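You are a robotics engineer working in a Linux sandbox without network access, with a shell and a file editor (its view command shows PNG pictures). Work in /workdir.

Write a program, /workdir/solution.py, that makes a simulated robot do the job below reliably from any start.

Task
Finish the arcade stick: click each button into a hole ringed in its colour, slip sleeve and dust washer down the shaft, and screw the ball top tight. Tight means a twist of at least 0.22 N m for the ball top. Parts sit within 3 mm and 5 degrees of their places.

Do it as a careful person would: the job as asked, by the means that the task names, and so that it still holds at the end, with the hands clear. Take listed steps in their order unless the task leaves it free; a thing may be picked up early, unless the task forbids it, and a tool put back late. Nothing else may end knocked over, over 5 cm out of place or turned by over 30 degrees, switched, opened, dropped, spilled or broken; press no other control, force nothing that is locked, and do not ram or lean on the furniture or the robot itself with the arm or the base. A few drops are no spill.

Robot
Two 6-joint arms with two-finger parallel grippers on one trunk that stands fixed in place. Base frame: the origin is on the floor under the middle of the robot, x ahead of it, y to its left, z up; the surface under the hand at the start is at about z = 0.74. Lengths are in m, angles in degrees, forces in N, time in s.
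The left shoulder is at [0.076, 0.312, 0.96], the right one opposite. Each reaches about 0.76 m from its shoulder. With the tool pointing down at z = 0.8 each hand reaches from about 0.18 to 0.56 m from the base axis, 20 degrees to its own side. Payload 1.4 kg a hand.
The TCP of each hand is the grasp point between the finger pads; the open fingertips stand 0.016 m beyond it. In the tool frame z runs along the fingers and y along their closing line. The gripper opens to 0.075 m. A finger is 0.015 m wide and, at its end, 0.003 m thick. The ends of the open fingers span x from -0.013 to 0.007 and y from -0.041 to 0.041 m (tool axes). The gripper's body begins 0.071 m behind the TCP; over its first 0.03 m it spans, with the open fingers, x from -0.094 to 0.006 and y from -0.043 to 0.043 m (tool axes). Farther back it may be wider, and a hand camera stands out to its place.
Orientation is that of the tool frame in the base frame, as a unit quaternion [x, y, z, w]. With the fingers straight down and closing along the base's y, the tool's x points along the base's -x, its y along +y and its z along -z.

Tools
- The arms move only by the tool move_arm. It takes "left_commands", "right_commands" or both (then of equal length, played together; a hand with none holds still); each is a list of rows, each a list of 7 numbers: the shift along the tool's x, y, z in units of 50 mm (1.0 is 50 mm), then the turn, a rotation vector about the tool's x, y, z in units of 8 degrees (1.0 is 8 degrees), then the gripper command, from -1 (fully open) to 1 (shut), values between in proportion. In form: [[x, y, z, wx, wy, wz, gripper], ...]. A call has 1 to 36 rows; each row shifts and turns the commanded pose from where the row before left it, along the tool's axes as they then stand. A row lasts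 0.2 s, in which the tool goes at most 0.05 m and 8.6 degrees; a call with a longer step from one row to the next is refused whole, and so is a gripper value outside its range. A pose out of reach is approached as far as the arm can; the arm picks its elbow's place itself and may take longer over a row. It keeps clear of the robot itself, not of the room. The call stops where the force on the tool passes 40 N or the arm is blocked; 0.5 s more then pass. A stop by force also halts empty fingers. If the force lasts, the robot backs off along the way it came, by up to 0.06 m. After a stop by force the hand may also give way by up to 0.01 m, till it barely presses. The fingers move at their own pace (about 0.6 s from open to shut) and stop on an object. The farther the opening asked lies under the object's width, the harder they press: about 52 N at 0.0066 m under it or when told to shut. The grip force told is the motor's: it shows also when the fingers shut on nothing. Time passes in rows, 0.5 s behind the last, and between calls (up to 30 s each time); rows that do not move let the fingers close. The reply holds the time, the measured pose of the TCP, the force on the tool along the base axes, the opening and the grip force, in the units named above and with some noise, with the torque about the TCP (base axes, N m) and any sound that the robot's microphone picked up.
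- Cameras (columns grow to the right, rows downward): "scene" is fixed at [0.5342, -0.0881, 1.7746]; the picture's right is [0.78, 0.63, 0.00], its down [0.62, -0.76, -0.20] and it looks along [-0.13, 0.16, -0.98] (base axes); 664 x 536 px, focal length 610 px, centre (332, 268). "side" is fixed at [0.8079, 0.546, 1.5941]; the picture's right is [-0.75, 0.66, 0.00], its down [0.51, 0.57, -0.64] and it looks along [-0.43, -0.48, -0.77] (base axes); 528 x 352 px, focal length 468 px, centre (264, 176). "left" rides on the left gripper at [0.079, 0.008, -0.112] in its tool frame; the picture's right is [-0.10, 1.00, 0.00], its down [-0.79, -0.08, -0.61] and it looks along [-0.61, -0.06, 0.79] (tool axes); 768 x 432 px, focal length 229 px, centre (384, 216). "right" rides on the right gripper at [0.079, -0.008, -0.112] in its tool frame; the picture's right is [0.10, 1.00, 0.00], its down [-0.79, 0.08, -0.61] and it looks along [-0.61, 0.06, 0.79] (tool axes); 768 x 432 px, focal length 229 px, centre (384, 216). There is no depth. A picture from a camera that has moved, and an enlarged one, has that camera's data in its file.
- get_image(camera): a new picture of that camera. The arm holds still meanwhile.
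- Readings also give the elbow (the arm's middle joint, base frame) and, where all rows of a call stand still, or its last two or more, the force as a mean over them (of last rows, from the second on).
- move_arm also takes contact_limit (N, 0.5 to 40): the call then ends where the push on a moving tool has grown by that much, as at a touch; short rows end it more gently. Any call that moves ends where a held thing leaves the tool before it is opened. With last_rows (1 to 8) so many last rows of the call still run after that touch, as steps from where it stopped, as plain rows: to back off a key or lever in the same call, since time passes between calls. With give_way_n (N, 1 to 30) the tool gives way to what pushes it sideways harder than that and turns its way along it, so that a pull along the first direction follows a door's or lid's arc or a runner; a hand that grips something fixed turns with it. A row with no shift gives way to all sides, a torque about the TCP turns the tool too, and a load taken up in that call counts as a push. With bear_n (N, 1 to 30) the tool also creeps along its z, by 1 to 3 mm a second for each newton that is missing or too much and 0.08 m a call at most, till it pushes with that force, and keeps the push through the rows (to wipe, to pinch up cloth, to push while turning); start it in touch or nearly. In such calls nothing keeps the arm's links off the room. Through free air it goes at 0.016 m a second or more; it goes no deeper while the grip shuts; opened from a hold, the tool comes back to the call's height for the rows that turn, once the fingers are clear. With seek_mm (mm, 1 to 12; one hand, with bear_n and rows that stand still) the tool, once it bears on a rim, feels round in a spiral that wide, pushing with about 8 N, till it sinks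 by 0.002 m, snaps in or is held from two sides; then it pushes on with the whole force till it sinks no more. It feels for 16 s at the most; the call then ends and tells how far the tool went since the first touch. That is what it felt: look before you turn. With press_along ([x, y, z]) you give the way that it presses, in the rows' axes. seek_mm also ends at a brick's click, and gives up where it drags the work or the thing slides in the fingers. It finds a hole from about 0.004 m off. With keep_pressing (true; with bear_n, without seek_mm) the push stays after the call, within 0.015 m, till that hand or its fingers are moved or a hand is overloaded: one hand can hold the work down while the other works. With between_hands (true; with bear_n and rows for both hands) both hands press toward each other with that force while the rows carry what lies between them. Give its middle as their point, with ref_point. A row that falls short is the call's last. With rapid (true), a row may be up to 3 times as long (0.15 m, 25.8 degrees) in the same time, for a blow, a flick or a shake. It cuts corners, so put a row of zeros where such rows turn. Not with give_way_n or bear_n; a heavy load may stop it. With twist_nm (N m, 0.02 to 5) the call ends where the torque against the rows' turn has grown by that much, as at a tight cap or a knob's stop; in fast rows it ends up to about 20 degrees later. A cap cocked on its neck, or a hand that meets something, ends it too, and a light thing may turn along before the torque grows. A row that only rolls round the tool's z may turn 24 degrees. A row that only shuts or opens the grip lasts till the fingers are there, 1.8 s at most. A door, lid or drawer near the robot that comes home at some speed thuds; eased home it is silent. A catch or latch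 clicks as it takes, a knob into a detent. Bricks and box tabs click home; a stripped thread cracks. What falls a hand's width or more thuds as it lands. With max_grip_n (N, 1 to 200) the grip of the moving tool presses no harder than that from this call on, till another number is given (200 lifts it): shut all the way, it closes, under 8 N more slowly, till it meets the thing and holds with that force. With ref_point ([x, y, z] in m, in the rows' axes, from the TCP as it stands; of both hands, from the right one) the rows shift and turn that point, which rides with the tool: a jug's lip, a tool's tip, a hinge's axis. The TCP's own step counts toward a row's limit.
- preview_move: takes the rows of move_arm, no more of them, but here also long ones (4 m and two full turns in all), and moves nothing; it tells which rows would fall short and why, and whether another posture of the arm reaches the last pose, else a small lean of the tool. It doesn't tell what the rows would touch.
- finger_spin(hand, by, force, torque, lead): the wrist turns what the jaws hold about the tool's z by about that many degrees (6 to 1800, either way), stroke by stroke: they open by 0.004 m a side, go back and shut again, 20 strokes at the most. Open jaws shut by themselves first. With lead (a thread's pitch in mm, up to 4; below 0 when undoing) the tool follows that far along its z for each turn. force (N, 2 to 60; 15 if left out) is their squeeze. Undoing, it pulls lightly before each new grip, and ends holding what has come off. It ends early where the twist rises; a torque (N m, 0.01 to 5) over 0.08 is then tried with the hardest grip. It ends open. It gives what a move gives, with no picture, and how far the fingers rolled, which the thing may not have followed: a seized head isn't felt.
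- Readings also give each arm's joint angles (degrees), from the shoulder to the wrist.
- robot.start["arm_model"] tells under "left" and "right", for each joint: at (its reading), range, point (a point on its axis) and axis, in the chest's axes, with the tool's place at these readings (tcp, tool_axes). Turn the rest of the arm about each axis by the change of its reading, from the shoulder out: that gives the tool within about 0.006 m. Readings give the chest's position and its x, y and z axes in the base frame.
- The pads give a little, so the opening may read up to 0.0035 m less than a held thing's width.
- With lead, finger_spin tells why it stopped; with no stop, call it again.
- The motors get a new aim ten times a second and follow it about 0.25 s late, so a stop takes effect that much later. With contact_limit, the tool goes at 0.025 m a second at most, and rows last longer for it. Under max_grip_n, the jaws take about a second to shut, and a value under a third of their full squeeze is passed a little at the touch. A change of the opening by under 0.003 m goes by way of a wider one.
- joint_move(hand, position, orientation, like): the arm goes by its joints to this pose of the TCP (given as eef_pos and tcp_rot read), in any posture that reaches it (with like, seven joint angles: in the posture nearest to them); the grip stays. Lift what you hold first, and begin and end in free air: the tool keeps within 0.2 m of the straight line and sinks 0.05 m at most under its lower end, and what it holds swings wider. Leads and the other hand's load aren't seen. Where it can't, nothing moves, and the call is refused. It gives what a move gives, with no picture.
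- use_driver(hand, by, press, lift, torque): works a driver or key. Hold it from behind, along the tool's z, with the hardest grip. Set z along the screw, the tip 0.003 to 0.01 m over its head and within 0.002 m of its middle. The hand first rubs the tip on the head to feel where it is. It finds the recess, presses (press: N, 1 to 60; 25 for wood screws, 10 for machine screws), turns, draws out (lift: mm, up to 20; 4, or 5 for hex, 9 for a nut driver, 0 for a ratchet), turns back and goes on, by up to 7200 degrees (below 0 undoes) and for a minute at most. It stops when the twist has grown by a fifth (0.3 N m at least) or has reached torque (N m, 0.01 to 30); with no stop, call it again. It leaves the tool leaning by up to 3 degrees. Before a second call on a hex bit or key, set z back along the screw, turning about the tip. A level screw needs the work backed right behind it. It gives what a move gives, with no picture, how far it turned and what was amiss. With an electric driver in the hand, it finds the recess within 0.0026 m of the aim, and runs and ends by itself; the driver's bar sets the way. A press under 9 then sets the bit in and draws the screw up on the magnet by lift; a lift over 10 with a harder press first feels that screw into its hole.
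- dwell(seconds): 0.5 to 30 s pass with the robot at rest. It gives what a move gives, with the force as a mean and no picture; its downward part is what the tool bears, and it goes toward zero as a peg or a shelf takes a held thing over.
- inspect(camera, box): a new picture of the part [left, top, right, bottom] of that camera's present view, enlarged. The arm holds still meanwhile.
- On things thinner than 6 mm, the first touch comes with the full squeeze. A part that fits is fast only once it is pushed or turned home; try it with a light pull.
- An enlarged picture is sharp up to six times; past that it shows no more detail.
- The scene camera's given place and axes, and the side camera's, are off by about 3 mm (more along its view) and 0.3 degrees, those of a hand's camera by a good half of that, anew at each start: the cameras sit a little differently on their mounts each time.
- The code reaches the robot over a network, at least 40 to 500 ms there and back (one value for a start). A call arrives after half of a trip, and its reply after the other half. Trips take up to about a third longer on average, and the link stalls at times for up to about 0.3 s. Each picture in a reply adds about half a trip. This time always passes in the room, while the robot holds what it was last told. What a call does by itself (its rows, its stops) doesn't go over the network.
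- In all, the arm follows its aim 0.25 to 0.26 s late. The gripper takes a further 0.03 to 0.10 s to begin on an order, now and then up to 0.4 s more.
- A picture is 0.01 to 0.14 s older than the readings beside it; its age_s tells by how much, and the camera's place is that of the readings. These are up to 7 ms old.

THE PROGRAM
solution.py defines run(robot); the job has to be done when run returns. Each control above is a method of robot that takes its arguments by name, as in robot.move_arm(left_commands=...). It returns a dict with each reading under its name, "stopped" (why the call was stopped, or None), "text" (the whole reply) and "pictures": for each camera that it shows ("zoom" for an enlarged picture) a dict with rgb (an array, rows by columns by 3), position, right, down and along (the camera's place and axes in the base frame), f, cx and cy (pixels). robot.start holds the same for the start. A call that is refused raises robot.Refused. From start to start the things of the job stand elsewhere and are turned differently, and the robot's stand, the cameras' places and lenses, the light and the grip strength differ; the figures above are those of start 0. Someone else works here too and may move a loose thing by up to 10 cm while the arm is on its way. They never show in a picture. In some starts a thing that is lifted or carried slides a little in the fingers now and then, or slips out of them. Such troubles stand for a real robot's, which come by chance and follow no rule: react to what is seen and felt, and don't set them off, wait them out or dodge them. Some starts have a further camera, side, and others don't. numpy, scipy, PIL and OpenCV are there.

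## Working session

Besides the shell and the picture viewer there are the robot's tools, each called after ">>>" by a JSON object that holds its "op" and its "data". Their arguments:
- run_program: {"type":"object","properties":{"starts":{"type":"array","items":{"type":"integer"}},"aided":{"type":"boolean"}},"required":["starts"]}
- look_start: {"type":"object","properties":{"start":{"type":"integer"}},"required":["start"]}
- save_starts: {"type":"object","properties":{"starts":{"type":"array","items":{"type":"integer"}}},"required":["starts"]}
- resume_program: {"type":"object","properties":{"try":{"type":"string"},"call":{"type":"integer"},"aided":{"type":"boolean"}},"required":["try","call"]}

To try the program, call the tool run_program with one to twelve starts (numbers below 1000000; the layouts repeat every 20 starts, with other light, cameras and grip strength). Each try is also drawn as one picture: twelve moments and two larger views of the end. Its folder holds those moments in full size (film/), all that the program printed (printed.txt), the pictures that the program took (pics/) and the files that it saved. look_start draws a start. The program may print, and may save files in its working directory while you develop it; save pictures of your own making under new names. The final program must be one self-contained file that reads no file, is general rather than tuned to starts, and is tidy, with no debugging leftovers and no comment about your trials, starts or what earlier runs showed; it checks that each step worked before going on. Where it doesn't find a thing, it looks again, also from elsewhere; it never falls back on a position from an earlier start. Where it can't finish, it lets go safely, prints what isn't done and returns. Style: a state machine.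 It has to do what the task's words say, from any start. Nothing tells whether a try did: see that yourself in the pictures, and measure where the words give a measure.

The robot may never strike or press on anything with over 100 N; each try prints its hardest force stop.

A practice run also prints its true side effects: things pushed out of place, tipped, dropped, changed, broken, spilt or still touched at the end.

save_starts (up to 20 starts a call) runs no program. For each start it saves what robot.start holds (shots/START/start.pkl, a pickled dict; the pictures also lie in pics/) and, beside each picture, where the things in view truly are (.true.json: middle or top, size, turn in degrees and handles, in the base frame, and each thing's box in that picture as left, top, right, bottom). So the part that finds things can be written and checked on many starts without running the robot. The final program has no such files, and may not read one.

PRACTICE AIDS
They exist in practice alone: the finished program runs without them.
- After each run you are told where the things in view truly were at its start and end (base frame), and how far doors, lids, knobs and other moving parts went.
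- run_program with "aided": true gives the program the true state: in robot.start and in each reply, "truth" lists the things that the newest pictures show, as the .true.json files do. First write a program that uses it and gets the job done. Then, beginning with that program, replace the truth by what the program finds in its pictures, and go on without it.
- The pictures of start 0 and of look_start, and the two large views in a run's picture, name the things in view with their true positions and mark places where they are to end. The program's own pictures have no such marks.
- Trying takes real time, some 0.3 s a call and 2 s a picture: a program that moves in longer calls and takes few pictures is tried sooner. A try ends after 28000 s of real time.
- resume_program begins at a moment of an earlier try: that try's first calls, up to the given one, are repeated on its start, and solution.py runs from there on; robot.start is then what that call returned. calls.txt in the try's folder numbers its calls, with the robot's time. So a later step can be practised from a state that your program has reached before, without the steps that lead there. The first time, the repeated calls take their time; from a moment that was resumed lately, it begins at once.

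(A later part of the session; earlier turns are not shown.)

```bash
cd /workdir && grep -n "sleev" runs/026_start123452/printed.txt | cut -c1-700 | head -12; ls runs/026_start123452 | head; awk '/^== #371/{p=1} p' runs/026_start123452/printed.txt | cut -c1-220 | head -14
```

```text
4:    case (486.0 86.2 798.0) [('red b', '(-66.5 255.7 -50.0)', 0), ('red b', '(-2.3 -189.5 -50.0)', 0), ('yello', '(-2.0 -254.5 -50.0)', 0), ('yello', '(-66.0 -254.5 -50.0)', 0), ('blue ', '(-67.0 -189.7 -50.0)', 0), ('blue ', '(-2.3 255.4 -50.0)', 0), ('green', '(-2.3 191.4 -50.0)', 0), ('green', '(-66.5 191.8 -50.0)', 0), ('white', '(59.6 -254.2 -50.0)', 0), ('white', '(60.3 -190.4 -50.0)', 0), ('dust ', '(66.8 252.7 -39.0)', 0), ('ball ', '(48.7 175.2 -50.0)', 0), ('sleev', '(-249.1 135.4 -58.0)', 0)]
114:    case (486.1 86.2 798.0) [('red b', '(-66.5 255.7 -50.0)', 0), ('red b', '(-54.2 -184.9 -50.0)', 0), ('yello', '(-2.0 -254.5 -50.0)', 0), ('blue ', '(-2.3 255.4 -50.0)', 0), ('green', '(-2.3 191.4 -50.0)', 0), ('green', '(-66.5 191.8 -50.0)', 0), ('white', '(59.4 -254.1 -50.0)', 0), ('white', '(59.9 -189.9 -50.0)', 0), ('dust ', '(66.8 252.7 -39.0)', 0), ('ball ', '(48.6 175.0 -50.0)', 0), ('sleev', '(-249.1 135.4 -58.0)', 0)]
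465:== #371 approach sleeve left (-6.0 85.0) lean 10 swing 0 tries 0
468:    #374 fit sleeve None
469:Setback in approach: the sleeve isn't where it was seen
470:== #374 retreat sleeve left (-6.0 85.0) lean 10 swing 0 tries 0
473:== #376 survey sleeve left (-6.0 85.0) lean 10 swing 0 tries 0
475:    case (486.4 86.1 798.0) [('dust ', '(66.8 252.7 -39.0)', 0), ('ball ', '(48.7 175.1 -50.0)', 0), ('sleev', '(78.0 206.7 -50.0)', 0)]
476:== #381 plan sleeve left (-6.0 85.0) lean 10 swing 0 tries 0
479:== #383 approach sleeve left (-6.0 85.0) lean 13 swing 0 tries 0
482:    #386 fit sleeve 0.89 tool(8.5 5.4 48.5) ax(-10.6 -0.1) moved(-3.3 3.5 -0.4)
483:== #386 grasp sleeve left (-6.0 85.0) lean 13 swing 10 tries 0
calls.txt
film
film.png
log.pkl
pics
printed.txt
snap
solution.py
== #371 approach sleeve left (-6.0 85.0) lean 10 swing 0 tries 0
  #372 351s l at(-249.0 135.2 90.9) lag(0.6 -0.5 3.8) 0.3 F(0.2 -0.3 0.5) Tz 0.03 w 30.3 elb 138  
    #373 pnp None
    #374 fit sleeve None
Setback in approach: the sleeve isn't where it was seen
== #374 retreat sleeve left (-6.0 85.0) lean 10 swing 0 tries 0
  #375 353s l at(-249.2 135.1 90.5) lag(0.4 -0.6 3.4) 0.3 F(-0.4 -0.9 1.1) Tz -0.01 w 42.4 elb 138  
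  #376 354s l at(-250.3 135.0 102.5) lag(-1.1 -0.1 2.5) 0.5 F(-1.9 0.3 -1.6) Tz 0.04 w 42.4 elb 136  
== #376 survey sleeve left (-6.0 85.0) lean 10 swing 0 tries 0
  #377 356s l at(-208.4 403.6 164.4) lag(-0.4 0.8 2.4) 0.2 F(-2.0 -3.1 -2.5) Tz -0.01 w 42.4 elb 103  
    case (486.4 86.1 798.0) [('dust ', '(66.8 252.7 -39.0)', 0), ('ball ', '(48.7 175.1 -50.0)', 0), ('sleev', '(78.0 206.7 -50.0)', 0)]
== #381 plan sleeve left (-6.0 85.0) lean 10 swing 0 tries 0
  #382 361s l at(-20.9 107.6 131.5) lag(-0.9 -2.4 1.5) 0.3 F(-3.0 0.7 -1.3) Tz 0.00 w 42.4 elb 88  
    #383 pnp 253 1.00 jump(0.7 -3.0 1.0) 4.8
```

```bash
cd /workdir && awk '/^== #272/{p=1} p' runs/026_start31408/printed.txt | cut -c1-220 | head -44
```

```text
== #272 press green button left (12.0 -108.0) lean 27 swing 0 tries 0
  #273 209s l at(8.9 -104.7 38.1) lag(-0.2 0.6 -3.9) 0.4 F(1.2 -1.7 -0.3) Tz -0.02 w 36.7 elb 59  
  #274 210s l at(8.9 -104.8 38.2) lag(-0.2 0.5 -3.8) 0.3 F(0.4 0.5 0.3) Tz 0.00 w 0.0 elb 59  
    #275 pnp 195 0.93 jump(-0.4 -0.9 -0.5) 0.1
  #276 211s l at(10.0 -106.5 34.8) lag(0.9 -0.4 3.2) 0.2 F(1.1 -1.2 0.0) Tz 0.02 w 0.0 elb 59  
  #277 212s l at(10.0 -106.3 24.3) lag(1.8 -1.4 12.7) 0.8 F(-1.0 0.3 4.5) Tz 0.00 w 0.0 elb 62  ['heard: snap']
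  #278 214s l at(7.7 -103.0 40.4) lag(-1.5 2.3 -5.5) 0.7 F(1.9 -3.2 -1.3) Tz -0.01 w 45.0 elb 59  
    #279 pnp 196 0.93 jump(-1.8 -1.5 -0.9) 0.3
    #280 fit green button 0.88 tool(11.8 1.5 37.6) ax(-25.6 -0.1) moved(0.4 -2.8 0.0)
    placed -20.0 -> None
Setback in press: the green button hasn't clicked in
== #280 retreat green button left (12.0 -108.0) lean 27 swing 0 tries 0
  #281 215s l at(5.5 -106.2 42.4) lag(-1.9 0.7 -2.7) 0.6 F(-0.4 0.9 0.2) Tz 0.00 w 57.1 elb 58  
  #282 216s l at(6.1 -106.2 101.4) lag(0.6 -0.1 1.4) 0.1 F(-3.9 4.5 -1.2) Tz -0.03 w 57.1 elb 46  
== #282 survey green button left (12.0 -108.0) lean 27 swing 0 tries 0
  #283 220s l at(-194.9 377.7 161.1) lag(0.9 0.4 -0.9) 0.3 F(-1.5 -0.8 -0.8) Tz 0.00 w 57.1 elb 116  
    case (424.2 0.1 798.0) [('blue ', '(-1.6 254.8 -50.0)', 0), ('dust ', '(66.8 254.4 -39.0)', 0), ('ball ', '(48.0 176.0 -50.0)', 0), ('sleev', '(79.2 205.6 -50.0)', 0)]
== #287 plan green button left (12.0 -108.0) lean 27 swing 0 tries 0
  #288 224s l at(-72.5 31.3 140.4) lag(-2.5 1.3 0.4) 0.6 F(-1.2 0.6 -1.5) Tz 0.04 w 57.1 elb 92  
    #289 pnp 291 1.00 jump(-2.9 8.2 -0.7) 2.8
== #289 revisit green button left (12.0 -108.0) lean 27 swing 0 tries 0
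  #290 226s l at(10.6 -106.0 58.4) lag(1.2 -0.5 3.5) 0.5 F(1.1 -0.6 0.3) Tz 0.01 w 61.0 elb 55  
    #291 pnp 168 0.95 jump(2.4 2.7 -1.7) 0.8
    #292 fit green button 0.86 tool(22.8 -4.8 50.1) ax(-25.8 0.5) moved(0.1 0.2 -0.2)
    placed -20.0 -> -20.033305241169558
== #292 press green button left (12.0 -108.0) lean 27 swing 0 tries 0
  #293 227s l at(10.5 -104.2 43.7) lag(1.3 1.0 1.7) 0.2 F(2.4 -2.9 0.0) Tz -0.01 w 61.0 elb 58  
  #294 228s l at(10.5 -104.7 44.1) lag(1.3 0.5 2.1) 0.2 F(-0.7 1.1 0.0) Tz 0.01 w 0.0 elb 58  
    #295 pnp 186 0.92 jump(-0.0 0.2 0.1) 0.1
  #296 230s l at(11.1 -104.3 30.9) lag(3.6 1.7 4.9) 0.4 F(4.2 -4.3 0.2) Tz -0.01 w 0.0 elb 61  
  #297 232s l at(9.7 -106.5 24.5) lag(4.2 0.4 18.5) 0.9 F(-0.5 1.0 7.6) Tz -0.03 w 0.0 elb 62  
  #298 233s l at(9.6 -106.5 24.5) lag(4.9 -0.9 28.5) 1.6 F(0.5 0.4 8.8) Tz -0.02 w 0.0 elb 64  
  #299 234s l at(9.6 -106.7 23.4) lag(5.8 -2.5 37.4) 1.8 F(-1.2 3.5 14.2) Tz -0.01 w 0.0 elb 64  
  #300 235s l at(11.0 -102.8 47.8) lag(1.8 2.5 1.8) 0.5 F(-1.0 1.8 0.5) Tz -0.02 w 45.2 elb 59  
    #301 pnp 185 0.93 jump(-0.3 -0.1 -0.2) 0.1
    #302 fit green button 0.89 tool(17.4 -3.1 42.8) ax(-26.3 0.1) moved(0.2 0.0 -0.1)
    placed -20.0 -> -20.197190513187365
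== #302 plan green button left (12.0 -108.0) lean 27 swing 0 tries 0
== #302 approach blue button left (-28.0 -28.0) lean 10 swing 0 tries 0
  #303 239s l at(-3.3 253.4 20.7) lag(-0.9 -1.4 3.1) 0.2 F(0.5 -0.3 0.6) Tz -0.01 w 47.0 elb 100  
    #304 pnp 187 0.95 jump(-2.1 -3.2 5.0) 2.0
    #305 fit blue button 0.96 tool(7.2 6.4 52.9) ax(-10.7 -2.0) moved(0.5 0.2 -0.8)
== #305 grasp blue button left (-28.0 -28.0) lean 10 swing 0 tries 0
  #306 242s l at(-1.7 255.4 -19.1) lag(0.4 -0.8 1.9) 0.5 F(-2.5 0.7 -0.4) Tz 0.05 w 47.0 elb 101  
```

```bash
cd /workdir && sed -n 1,330p src/a_vision.py
```

```text
"""Finish the arcade stick: ten buttons, the shaft sleeve, the dust washer and the ball top.

Lengths are in mm, angles in degrees and poses are 4x4 matrices. The case frame has its origin in
the middle of the panel's face, x away from the robot, y to the left and z up. The arms' readings
are too coarse for the fits, so every fine move is steered by the hand cameras: the printed rings
tell where a hand is, and a part's outline tells where it lies or how it sits in the fingers.
"""
from collections import Counter, namedtuple
from dataclasses import dataclass
from itertools import product

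import cv2
import numpy as np
from scipy.optimize import least_squares, linear_sum_assignment
from scipy.spatial.transform import Rotation

# ---------------------------------------------------------------------------------- the kit

PANEL_HEIGHT = 798.0
SEARCH_MIDDLE = (450, 0, PANEL_HEIGHT)  # the middle of where the case is looked for, in the base frame
TABLE_Z, BOARD_Z = -58.0, -50.0
CASE_HALF, BOARD_HALF = np.array([92.5, 140.0]), np.array([100.0, 278.0])
SHAFT = np.array([-6.0, 85.0, 0.0])
SHAFT_TOP, SHOULDER_TOP = 34.0, 25.0
SHAFT_CIRCLE = (34.55, 36.25)
RING_WIDTH = 5.3
SEATED_Z = -20.0

# A shape is a stack of convex turned pieces, each given by its corners (radius, height) from below.
# grip_z is the height on the part at which it is gripped, pad where that lies in the tool's frame,
# and gap the room left on either side of it as the fingers come down.
Kind = namedtuple("Kind", "name colour shape width height grip_z pad gap")


def button_kind(colour, radius):
    shape = [[(radius - 2.05, 0), (radius - 0.3, 2.55), (radius - 0.3, 20.1)],
             [(radius + 1.65, 20.1), (radius + 1.65, 22.6), (radius + 0.9, 23.6)],
             [(radius - 3.1, 23.6), (radius - 3.1, 26.6), (radius - 3.45, 27.15)]]
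    return Kind(colour + " button", colour, shape, 2 * radius + 3.2, 27.5, 21.5, (1, 0, 10), 7)


BUTTONS = {colour: button_kind(colour, 12 if colour == "white" else 15)
           for colour in ("red", "yellow", "blue", "green", "white")}
SLEEVE = Kind("sleeve", "grey", [[(7, 0), (7, 26)]], 14, 26, 19, (1, 0, 9), 8)
WASHER = Kind("dust washer", "orange", [[(19, 0), (19, 2)]], 38, 2, 1, (1, 0, 11.5), 6)
BALL = Kind("ball top", "orange", [[(17.5 * np.cos(a), 15.5 + 17.5 * np.sin(a)) for a in np.linspace(-1.09, 1.55, 24)]],
            35, 33, 15.5, (-1, 0, 7), 4)
KINDS = (*BUTTONS.values(), WASHER, BALL, SLEEVE)

Hole = namedtuple("Hole", "colour centre radius")
HOLES = [Hole(colour, np.array([x, y, 0.0]), 11.6 if colour == "white" else 14.6) for colour, x, y in (
    ("red", 4, 12), ("yellow", 18, -28), ("blue", 18, -68), ("green", 12, -108), ("green", -42, 12),
    ("blue", -28, -28), ("red", -28, -68), ("yellow", -34, -108), ("white", 66, -48), ("white", 66, -92))]

# Weights on red, green and blue that make a colour stand out from wood and from the dark panel.
CONTRAST = {"red": (1, -0.6, -0.4), "green": (-0.6, 1, -0.4), "blue": (-0.6, -0.4, 1),
            "yellow": (0.3, 0.7, -1), "orange": (1, -0.6, -0.4), "white": (-0.2, 0.2, 1)}

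# ---------------------------------------------------------------------------------- geometry

UP = np.array([0.0, 0.0, 1.0])


def frame(rotation=np.eye(3), origin=(0, 0, 0)):
    pose = np.eye(4)
    pose[:3, :3], pose[:3, 3] = rotation, origin
    return pose


def shift(offset):
    return frame(origin=offset)


def raised(pose, height):
    return shift(UP * max(height - pose[2, 3], 0)) @ pose


def inverse(pose):
    return frame(pose[:3, :3].T, -pose[:3, :3].T @ pose[:3, 3])


def apply(pose, points):
    return np.asarray(points, float) @ pose[:3, :3].T + pose[:3, 3]


def turn(degrees):
    return Rotation.from_rotvec(degrees, degrees=True).as_matrix()


def turn_vector(rotation):
    return Rotation.from_matrix(rotation).as_rotvec(degrees=True)


def turn_about(point, degrees):
    rotation = turn(degrees)
    return frame(rotation, point - rotation @ point)


def unit(vectors):
    return vectors / np.maximum(np.linalg.norm(vectors, axis=-1, keepdims=True), 1e-9)


def length(vector):
    return float(np.linalg.norm(vector))


def angle_between(a, b):
    return float(np.degrees(np.arccos(np.clip(unit(a) @ unit(b), -1, 1))))


def circle(count):
    angles = np.arange(count) * 2 * np.pi / count
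    return np.stack([np.cos(angles), np.sin(angles), 0 * angles], 1)


def middle(kind):
    return UP * kind.height / 2


def behind_piece(points, eye, piece, margin):
    """Whether the sight lines to the points pass through the cylinder that holds a turned piece."""
    radius, bottom, top = max(piece)[0] + margin, piece[0][1] - margin, piece[-1][1] + margin
    ray = eye - points
    a = (ray[:, :2] ** 2).sum(1) + 1e-9
    b = (ray[:, :2] * points[:, :2]).sum(1)
    root = b * b - a * ((points[:, :2] ** 2).sum(1) - radius ** 2)
    half = np.sqrt(np.maximum(root, 0))
    rise = np.where(np.abs(ray[:, 2]) < 1e-9, 1e-9, ray[:, 2])
    low, high = (bottom - points[:, 2]) / rise, (top - points[:, 2]) / rise
    enter = np.maximum(np.maximum((-b - half) / a, np.minimum(low, high)), 0)
    leave = np.minimum(np.minimum((-b + half) / a, np.maximum(low, high)), 1)
    return (root > 0) & (enter < leave)


def behind_part(points, eye, kind, pose, margin):
    points, eye = apply(inverse(pose), points), apply(inverse(pose), eye)
    return np.any([behind_piece(points, eye, piece, margin) for piece in kind.shape], 0)


def behind_case(points, eye):
    """Whether the sight lines to points of the case frame pass through the panel."""
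    crossings = eye + (points - eye) * eye[2] / np.maximum(eye[2] - points[:, 2:], 1e-6)
    return (points[:, 2] < -0.5) & (np.abs(crossings[:, :2]) < CASE_HALF + 2).all(1)


def piece_outline(piece, eye, count):
    """Rows of azimuth, radius, height and the normal's elevation along a convex piece's outline."""
    corners = np.array(piece, float)
    faces = np.diff(corners, axis=0)
    elevations = np.concatenate([[-np.pi / 2], np.arctan2(-faces[:, 0], faces[:, 1]), [np.pi / 2]])
    distance, bearing = np.hypot(eye[0], eye[1]) + 1e-9, np.arctan2(eye[1], eye[0])
    around = (np.arange(count) + 0.5) * 2 * np.pi / count
    rows = []
    for (radius, height), low, high in zip(corners, elevations, elevations[1:]):
        grazing = np.arctan((radius - distance * np.cos(around)) / (eye[2] - height + 1e-9))
        rows += [(bearing + a, radius, height, e) for a, e in zip(around, grazing) if low < e <= high]
    spacing = 2 * np.pi * max(corners[:, 0].max(), 10) / count * length(eye) / distance
    for start, face, elevation in zip(corners, faces, elevations[1:]):
        cosine = (start[0] - np.tan(elevation) * (eye[2] - start[1])) / distance
        steps = round(length(face) / spacing) if abs(cosine) < 1 else 0
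        rows += [(bearing + side * np.arccos(cosine), *(start + face * (step + 0.5) / steps), elevation)
                 for step in range(steps) for side in (-1, 1)]
    return np.array(rows).reshape(-1, 4)


def silhouette(shape, eye, count):
    """Points on the outlines of a shape's pieces seen from the eye, with the surface's normals there."""
    points, normals = [], []
    for piece in shape:
        azimuth, radius, height, elevation = piece_outline(piece, eye, count).T[:, :, None]
        radial = np.hstack([np.cos(azimuth), np.sin(azimuth), 0 * azimuth])
        rim = radial * radius + UP * height
        free = np.ones(len(rim), bool)
        for other in shape:
            if other is not piece:
                free &= ~behind_piece(rim, eye, other, 0.1)
        points.append(rim[free])
        normals.append((radial * np.cos(elevation) + UP * np.sin(elevation))[free])
    return np.vstack(points), np.vstack(normals)


# ---------------------------------------------------------------------------------- pictures

def ramp(value, low, high):
    return np.clip((value - low) / (high - low), 0, 1)


def sample(image, pixels):
    grid = (pixels - 0.5).astype(np.float32).reshape(-1, pixels.shape[-2], 2)
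    values = cv2.remap(image, grid, None, cv2.INTER_LINEAR, borderMode=cv2.BORDER_CONSTANT)
    return values.reshape(pixels.shape[:-1] + image.shape[2:])


class View:
    """A picture with its camera. hidden tells which points, in the camera's frame, are covered."""

    def __init__(self, picture):
        self.rgb = np.asarray(picture["rgb"], np.float32)
        self.focal = float(picture["f"])
        self.centre = np.array([picture["cx"], picture["cy"]], float)
        self.size = np.array(self.rgb.shape[1::-1], float)
        axes = np.array([picture["right"], picture["down"], picture["along"]], float).T
        self.pose = frame(Rotation.from_matrix(axes).as_matrix(), 1000 * np.array(picture["position"]))
        self.hidden = lambda points: np.zeros(len(points), bool)
        self.masks, self.slant = {}, None

    def project(self, points):
        return self.centre + self.focal * points[..., :2] / np.maximum(points[..., 2:], 1)

    def ray(self, pixel):
        return np.append((pixel - self.centre) / self.focal, 1)

    def shows(self, points, border=3):
        pixels = self.project(points)
        framed = ((pixels > border) & (pixels < self.size - border)).all(-1)
        return framed & (points[:, 2] > 20) & ~self.hidden(points)

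    def mask(self, colour):
        """How much each pixel looks like the colour, from 0 to 1."""
        if not self.masks:
            soft = cv2.GaussianBlur(self.rgb, (0, 0), 0.7)
            red, green, blue = np.moveaxis(np.log(soft + 4), 2, 0)
            warm, sunny = red - green, green - blue
            self.masks = {
                "red": ramp(warm - 0.9 * sunny, 0.12, 0.4),
                "green": ramp(np.minimum(-warm, sunny), 0.1, 0.3),
                "blue": ramp(-sunny, 0.08, 0.28),
                "yellow": ramp(sunny - 2 * np.abs(warm - 0.15), 0.6, 0.85),
                "orange": ramp(warm, 0.36, 0.5) * ramp(sunny - 0.6 * warm, 0, 0.2),
                "pale": ramp(np.abs(sunny - 0.05) + np.abs(warm), 0.5, 0.3)}
            self.masks["white"] = self.masks["pale"] * ramp(soft[..., 2], 60, 90)
            self.masks["grey"] = self.masks["pale"] * ramp(soft[..., 2], 45, 75)
        return self.masks[colour]

    def sharpness(self, angle):
        """How sharp an edge each pixel lies on, from 0 to 1, across a direction in the picture."""
        if self.slant is None:
            soft = cv2.GaussianBlur(self.rgb, (0, 0), 0.8)
            self.slant = [cv2.Sobel(soft, -1, dx, 1 - dx, scale=1 / 8) for dx in (1, 0)]
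        (right, down), (cos, sin) = self.slant, np.float32([np.cos(angle), np.sin(angle)])
        across = np.linalg.norm(right * cos + down * sin, axis=2)
        along = np.linalg.norm(down * cos - right * sin, axis=2)
        sharp = np.maximum(across - along - 0.6 * cv2.blur(across, (9, 9)), 0)
        return sharp / (sharp + 1.5)

    def steps_across(self, pixels, normals, reach):
        """Offsets along each normal and the change of red, green and blue at each of them."""
        offsets = np.arange(-int(2 * reach) - 3, int(2 * reach) + 4) / 2
        line, along = pixels[:, None] + offsets[:, None] * normals[:, None], normals[:, None, ::-1] * (1, -1)
        profile = sum(sample(self.rgb, line + along * side) for side in (-1, 0, 1)) / 3
        fall = profile[:, :-2] - profile[:, 2:]
        return offsets[2:-2], (fall[:, :-2] + 2 * fall[:, 1:-1] + fall[:, 2:]) / 4

    def edges(self, pixels, normals, weights, reach):
        """Along each normal, the offset of the strongest edge, and whether there is one.

        With weights it is a fall of that mix of red, green and blue, else any change.
        """
        offsets, fall = self.steps_across(pixels, normals, reach)
        fall = np.linalg.norm(fall, axis=2) if weights is None else (fall * weights[:, None]).sum(2)
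        peak, row = np.clip(fall.argmax(1), 1, len(offsets) - 2), np.arange(len(pixels))
        before, best, after = fall[row, peak - 1], fall[row, peak], fall[row, peak + 1]
        between = np.clip((before - after) / np.minimum(before - 2 * best + after, -1e-6), -2, 2)
        return offsets[peak] + between / 4, (best > 3.5) & (best >= before) & (best >= after)

    def slopes(self, points, normals, pivot):
        """How far edge points move across themselves in the picture with a shift and a turn (radians)."""
        slope = np.column_stack([normals, -(normals * points[:, :2]).sum(1) / points[:, 2]])
        slope *= self.focal / points[:, 2:]
        return np.hstack([slope, np.cross(points - pivot, slope)])


Fit = namedtuple("Fit", "pose count share")


def visible_edges(view, pose, model):
    """A model's edge points in view, their normals in the picture and their colour weights."""
    points, normals, weights = model(inverse(pose)[:3, 3])
    seen = view.shows(apply(pose, points))
    return points[seen], unit((normals[seen] @ pose[:3, :3].T)[:, :2]), None if weights is None else weights[seen]


def refine(view, pose, model, reaches, pivot, slack_mm, slack_deg, near=0.8):
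    """Pulls a model's edges onto the picture's, within ever shorter reaches (pixels).

    pose is the model's in the camera's frame. The slacks are how far it is likely to be off,
    in place and in turn about the pivot. The fit tells how many visible edge points agree.
    """
    stiffness = np.diag([slack_mm ** -2.0] * 3 + [np.radians(slack_deg) ** -2.0] * 3)
    change, agree = np.zeros(6), np.zeros(0, bool)
    for reach in reaches:
        points, normals, weights = visible_edges(view, pose, model)
        if len(points) < 12:
            return Fit(pose, 0, 0.0)
        pixels = view.project(apply(pose, points))
        offsets, found = view.edges(pixels, normals, weights, reach)
        edges = pixels + offsets[:, None] * normals
        for _ in range(4):
            placed = apply(pose, points)
            misses = ((edges - view.project(placed)) * normals).sum(1)
            trust = found / (1 + (2 * misses / reach) ** 2) ** 2
            slope = view.slopes(placed, normals, pivot)
            step = np.linalg.solve(slope.T @ (slope * trust[:, None]) + stiffness,
                                   slope.T @ (trust * misses) - stiffness @ change)
            pose = shift(step[:3]) @ turn_about(pivot, np.degrees(step[3:])) @ pose
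            pivot, change = pivot + step[:3], change + step
        agree = found & (np.abs(misses) < near)
    return Fit(pose, int(agree.sum()), float(agree.mean()))


def panel_model(filled):
    """The edges of the coloured rings and of the circle round the shaft, less what buttons cover."""
    rings = [(hole.centre, (hole.radius, hole.radius + RING_WIDTH), hole.colour) for hole in HOLES]
    rings.append((SHAFT, SHAFT_CIRCLE, "white"))

    def model(eye):
        rims = []
        for centre, radii, colour in rings:
            for radius, side in zip(radii, (-1, 1)):
                radial = circle(int(np.clip(280 * radius / length(eye - centre), 28, 64)))
                contrast = np.tile(CONTRAST[colour], (len(radial), 1))
                rims.append(np.hstack([centre + radial * radius, radial * side, contrast]))
        points, outward, weights = np.split(np.vstack(rims), 3, axis=1)
        free = np.ones(len(points), bool)
        for hole in filled:
            free &= ~behind_part(points, eye, BUTTONS[hole.colour], shift(hole.centre + UP * SEATED_Z), 1.0)
        return points[free], np.cross(np.cross(UP, outward), eye - points)[free], weights[free]
    return model
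```

```bash
cd /workdir && sed -n 331,700p src/a_vision.py; cmp <(cat src/a_vision.py src/b_hand.py src/c_job.py) solution.py && echo SAME; grep -nE "open\(|pickle|truth|imwrite|np\.load|import " solution.py
```

```text
def ring_score(view, poses):
    """For many poses of the case at once: how well the rings' colours lie where they should."""
    score = np.zeros(len(poses))
    for hole in HOLES:
        ring = hole.centre + circle(10) * (hole.radius + RING_WIDTH / 2)
        pixels = view.project(np.einsum("nij,pj->npi", poses[:, :3, :3], ring) + poses[:, None, :3, 3])
        score += sample(cv2.GaussianBlur(view.mask(hole.colour), (0, 0), 1.2), pixels).mean(1)
    return score


def search_panel(view, pose, slack_mm, slack_deg):
    """A rough pose of the case near a guess, by rounds of ever closer random tries."""
    random = np.random.default_rng(0)
    for scale in (1, 0.5, 0.25, 0.12):
        pivot = apply(pose, HOLES[2].centre) * (scale < 1)
        turns = turn(random.normal(size=(4000, 3)) * slack_deg * scale)
        moves = np.tile(np.eye(4), (len(turns), 1, 1))
        moves[1:, :3, :3] = turns[1:]
        moves[1:, :3, 3] = (pivot - turns @ pivot + random.normal(size=(len(turns), 3)) * slack_mm * scale)[1:]
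        poses = moves @ pose
        pose = poses[ring_score(view, poses).argmax()]
    return pose


def fit_panel(view, guess, filled, pivot, slack_mm, slack_deg):
    """The case's pose in the camera's frame, or None where too little of the panel shows."""
    model, reaches = panel_model(filled), (6, 4, 3, 2, 1.5)
    fit = refine(view, guess, model, reaches, pivot, slack_mm, slack_deg)
    if fit.count and fit.share < 0.7:
        rough = search_panel(view, guess, slack_mm, slack_deg)
        fit = max(fit, refine(view, rough, model, reaches, pivot, slack_mm, slack_deg), key=lambda f: f.count)
    return fit if fit.count >= 70 and fit.share >= 0.55 else None


def search_part(view, kind, pose, slack_mm):
    """Slides a part's outline over the picture to where the part's colour fills it best."""
    centre = apply(pose, middle(kind))
    points, normals = silhouette(kind.shape, inverse(pose)[:3, 3], 32)
    points = apply(pose, points)
    seen = view.shows(points)
    if seen.sum() < 8:
        return pose, 0.0
    scale = view.focal / centre[2]
    band = max(1.2, 0.06 * kind.width * scale)
    normals = unit((normals[seen] @ pose[:3, :3].T)[:, :2]) * band
    outline = view.project(points[seen]) - view.project(centre)
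    steps = np.arange(-int(slack_mm * scale / band) - 1, int(slack_mm * scale / band) + 2) * band
    places = view.project(centre) + np.stack(np.meshgrid(steps, steps), -1).reshape(-1, 1, 2)
    mask = cv2.GaussianBlur(view.mask(kind.colour), (0, 0), band / 2)
    inside = (2 * sample(mask, places + outline - normals) + sample(mask, places + outline / 2)).mean(1) / 3
    score = inside - sample(mask, places + outline + normals).mean(1)
    near_best = np.maximum(score - score.max() + 0.04, 0)
    near_best *= np.linalg.norm(places[:, 0] - places[score.argmax(), 0], axis=1) < 2.5 * band
    pixel = near_best @ places[:, 0] / near_best.sum()
    return shift(unit(view.ray(pixel)) * length(centre) - centre) @ pose, float(score.max())


def snap_outline(view, pose, model, pivot, across_mm, along_mm, slack_deg):
    """Of many random poses near a rough one, that whose outline runs along the most sharp edges.

    Glossy parts take on the colour of their surroundings at the rim, so sharpness is what counts.
    """
    random = np.random.default_rng(0)
    for scale in (1, 0.45, 0.2):
        points, normals, _ = visible_edges(view, pose, model)
        if len(points) < 12:
            break
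        points, sight = apply(pose, points), unit(pivot)
        tries = random.normal(size=(3000, 6)) * scale
        tries[0] = 0
        tries[:, :3] = tries[:, :3] * across_mm + np.outer(tries[:, :3] @ sight, sight) * (along_mm - across_mm)
        tries[:, 3:] *= np.radians(slack_deg)
        moves = tries @ view.slopes(points, normals, pivot).T
        offsets, fall = view.steps_across(view.project(points), normals, 3 * moves.std() + 4)
        strength = np.linalg.norm(fall, axis=2).astype(np.float32)
        sharp = np.maximum(strength - 0.8 * cv2.blur(strength, (17, 1)), 0)
        sharp = cv2.GaussianBlur(sharp / (sharp + 2.5), (0, 1), max(0.3 * moves.std(), 0.5))
        columns = np.clip(np.rint(2 * (moves - offsets[0])).astype(int), 0, len(offsets) - 1)
        best = tries[sharp[np.arange(len(points)), columns].mean(1).argmax()]
        pose = shift(best[:3]) @ turn_about(pivot, np.degrees(best[3:])) @ pose
        pivot = pivot + best[:3]
    return pose


def search_edges(view, kind, pose, slack_mm):
    """Slides a part's outline over the picture to where it runs along the most sharp edges, of any colour."""
    centre = apply(pose, middle(kind))
    points, normals, _ = visible_edges(view, pose, lambda eye: (*silhouette(kind.shape, eye, 48), None))
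    if len(points) < 12:
        return pose
    spacing = max(0.4 * view.focal / centre[2], 1)
    steps = np.arange(-int(slack_mm / 0.4), int(slack_mm / 0.4) + 1) * spacing
    moves = np.stack(np.meshgrid(steps, steps), -1).reshape(-1, 2)
    sectors = np.rint(np.arctan2(normals[:, 1], normals[:, 0]) * 6 / np.pi).astype(int) % 6
    pixels, score = view.project(apply(pose, points)), 0
    for sector in set(sectors):
        sharp = cv2.GaussianBlur(view.sharpness(sector * np.pi / 6), (0, 0), 0.7 * spacing)
        score += sample(sharp, moves[:, None] + pixels[sectors == sector]).sum(1)
    return shift(unit(view.ray(view.project(centre) + moves[score.argmax()])) * length(centre) - centre) @ pose


def colour_share(view, kind, pose):
    """How much of what lies inside a part's outline has the part's colour."""
    points = apply(pose, silhouette(kind.shape, inverse(pose)[:3, 3], 32)[0])
    points = 0.75 * points + 0.25 * apply(pose, middle(kind))
    points = points[view.shows(points)]
    colour = "pale" if kind.colour in ("white", "grey") else kind.colour
    return float(sample(view.mask(colour), view.project(points)).mean()) if len(points) else 0.0


def fit_part(view, kind, guess, slack_mm, slack_deg):
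    """A part's pose in the camera's frame near a guess, or None where it isn't there."""
    close = view.focal / apply(guess, middle(kind))[2] > 3

    def model(eye):
        return *silhouette(kind.shape, eye, 96 if close else 48), None
    best = None
    for search in (search_edges, lambda *known: search_part(*known)[0]):
        pose = search(view, kind, guess, slack_mm)
        pose = snap_outline(view, pose, model, apply(pose, middle(kind)), 1.0, slack_mm / 2, slack_deg / 2)
        fit = refine(view, pose, model, (2, 1.5, 1.5) if close else (1.5, 1), apply(pose, middle(kind)),
                     slack_mm, slack_deg, near=1.0 if close else 0.6)
        if fit.share > (best.share if best else 0.42) and colour_share(view, kind, fit.pose) > 0.4:
            best = fit
        if best and best.share > 0.8:
            break
    return best


def plan_grid(half_x, half_y, spacing, height):
    x, y = np.meshgrid(np.arange(-half_x, half_x, spacing), np.arange(-half_y, half_y, spacing), indexing="ij")
    return np.stack([x, y, np.full(x.shape, height)], -1)


def disc_kernel(inner, outer, spacing):
    steps = np.arange(-int(outer / spacing), int(outer / spacing) + 1) * spacing
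    radii = np.hypot(*np.meshgrid(steps, steps))
    kernel = ((radii >= inner) & (radii <= outer)).astype(np.float32)
    return kernel / kernel.sum()


def vote_case(view):
    """A rough pose of the case in the base frame: that at which the most rings show in their colours."""
    spacing, hub = 2.0, HOLES[2].centre
    grid = plan_grid(350, 500, spacing, 0.0) + SEARCH_MIDDLE
    pixels = view.project(apply(inverse(view.pose), grid))
    rings = {hole.colour: cv2.filter2D(sample(view.mask(hole.colour), pixels), -1,
                                       disc_kernel(hole.radius - 0.5, hole.radius + RING_WIDTH + 0.7, spacing))
             for hole in HOLES}

    def best_at(rotation):
        cells = [np.rint(rotation @ (hub - hole.centre) / spacing)[:2].astype(int) for hole in HOLES]
        votes = sum(np.roll(rings[hole.colour], cell, (0, 1)) for hole, cell in zip(HOLES, cells))
        return votes.max(), frame(rotation, grid.reshape(-1, 3)[votes.argmax()] - rotation @ hub)
    return max((best_at(turn(UP * yaw)) for yaw in range(-180, 180, 4)), key=lambda best: best[0])[1]


def find_case(view, filled):
    """The case's pose in the base frame and in the frame of a fixed camera, or None."""
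    hub, guess = HOLES[2].centre, inverse(view.pose) @ vote_case(view)
    fit = refine(view, guess, panel_model(filled), (3, 2, 1.5, 1.5), apply(guess, hub), 4, 0.5)
    if fit.count < 105 or fit.share < 0.4:
        return None
    seen = view.pose @ fit.pose
    sight = apply(seen, hub) - view.pose[:3, 3]
    rotation = turn(UP * np.degrees(np.arctan2(seen[1, 0], seen[0, 0])))
    case = frame(rotation, view.pose[:3, 3] + sight * (PANEL_HEIGHT - view.pose[2, 3]) / sight[2] - rotation @ hub)
    level = inverse(view.pose) @ case
    return case, shift(apply(fit.pose, hub) - apply(level, hub)) @ level


def ground(point):
    """The height of what lies under a point of the case frame."""
    if (np.abs(point[:2]) < CASE_HALF).all():
        return 0.0
    return BOARD_Z if (np.abs(point[:2]) < BOARD_HALF).all() else TABLE_Z


def resting(kind, point):
    """The pose of a part that stands upright at a point; on the board the washer lies on its stand."""
    stand = 11 if kind is WASHER and ground(point) == BOARD_Z else 0
    return shift([point[0], point[1], ground(point) + stand])


def find_loose(view, case, kind, filled):
    """Places in the case frame where something like a loose part shows, each with a score."""
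    spacing, radius, found = 2.0, 0.42 * kind.width, []
    for level, (half_x, half_y) in ((BOARD_Z - 4, (280, 460)), (0.0, CASE_HALF)):
        grid = plan_grid(half_x, half_y, spacing, level + max(kind.height / 2, 6))
        cover = sample(view.mask(kind.colour), view.project(apply(case, grid)))
        response = cv2.filter2D(cover, -1, disc_kernel(0, radius, spacing))
        response -= cv2.filter2D(cover, -1, disc_kernel(kind.width, 1.3 * kind.width, spacing))
        peaks = (response > 0.22) & (response == cv2.dilate(response, np.ones((int(radius) | 1,) * 2, np.uint8)))
        for point in grid[peaks][np.argsort(-response[peaks])][:40]:
            if (ground(point) == 0) == (level == 0) and view.shows(apply(case, point[None]))[0]:
                found.append(judge_loose(view, case, kind, point, filled))
    return [(score, point) for score, point in found if score > 0.3]


def judge_loose(view, case, kind, point, filled):
    """How much the patch of colour at a point looks like the part, and where exactly it would stand."""
    start = resting(kind, point)
    pose, score = search_part(view, kind, case @ start, 6)
    eye, centre = inverse(case)[:3, 3], apply(inverse(case) @ pose, middle(kind))
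    centre = eye + (centre - eye) * (apply(start, middle(kind))[2] - eye[2]) / (centre[2] - eye[2])

    def share(colour, radius):
        return sample(view.mask(colour), view.project(apply(case, centre + circle(16) * radius))).mean()
    hollow = (share(kind.colour, 2) + share(kind.colour, 4.5)) / 2 < 0.4
    if kind is not SLEEVE and hollow != (kind is WASHER):
        score = 0.0
    if ground(centre) == TABLE_Z and share("red", 32) > 0.4:
        score = 0.0
    if any(length((taken - centre)[:2]) < 12 for taken in [SHAFT] + [hole.centre for hole in filled]):
        score = 0.0
    return score, resting(kind, centre)[:3, 3]
SAME
8:from collections import Counter, namedtuple
9:from dataclasses import dataclass
10:from itertools import product
12:import cv2
13:import numpy as np
14:from scipy.optimize import least_squares, linear_sum_assignment
15:from scipy.spatial.transform import Rotation
```

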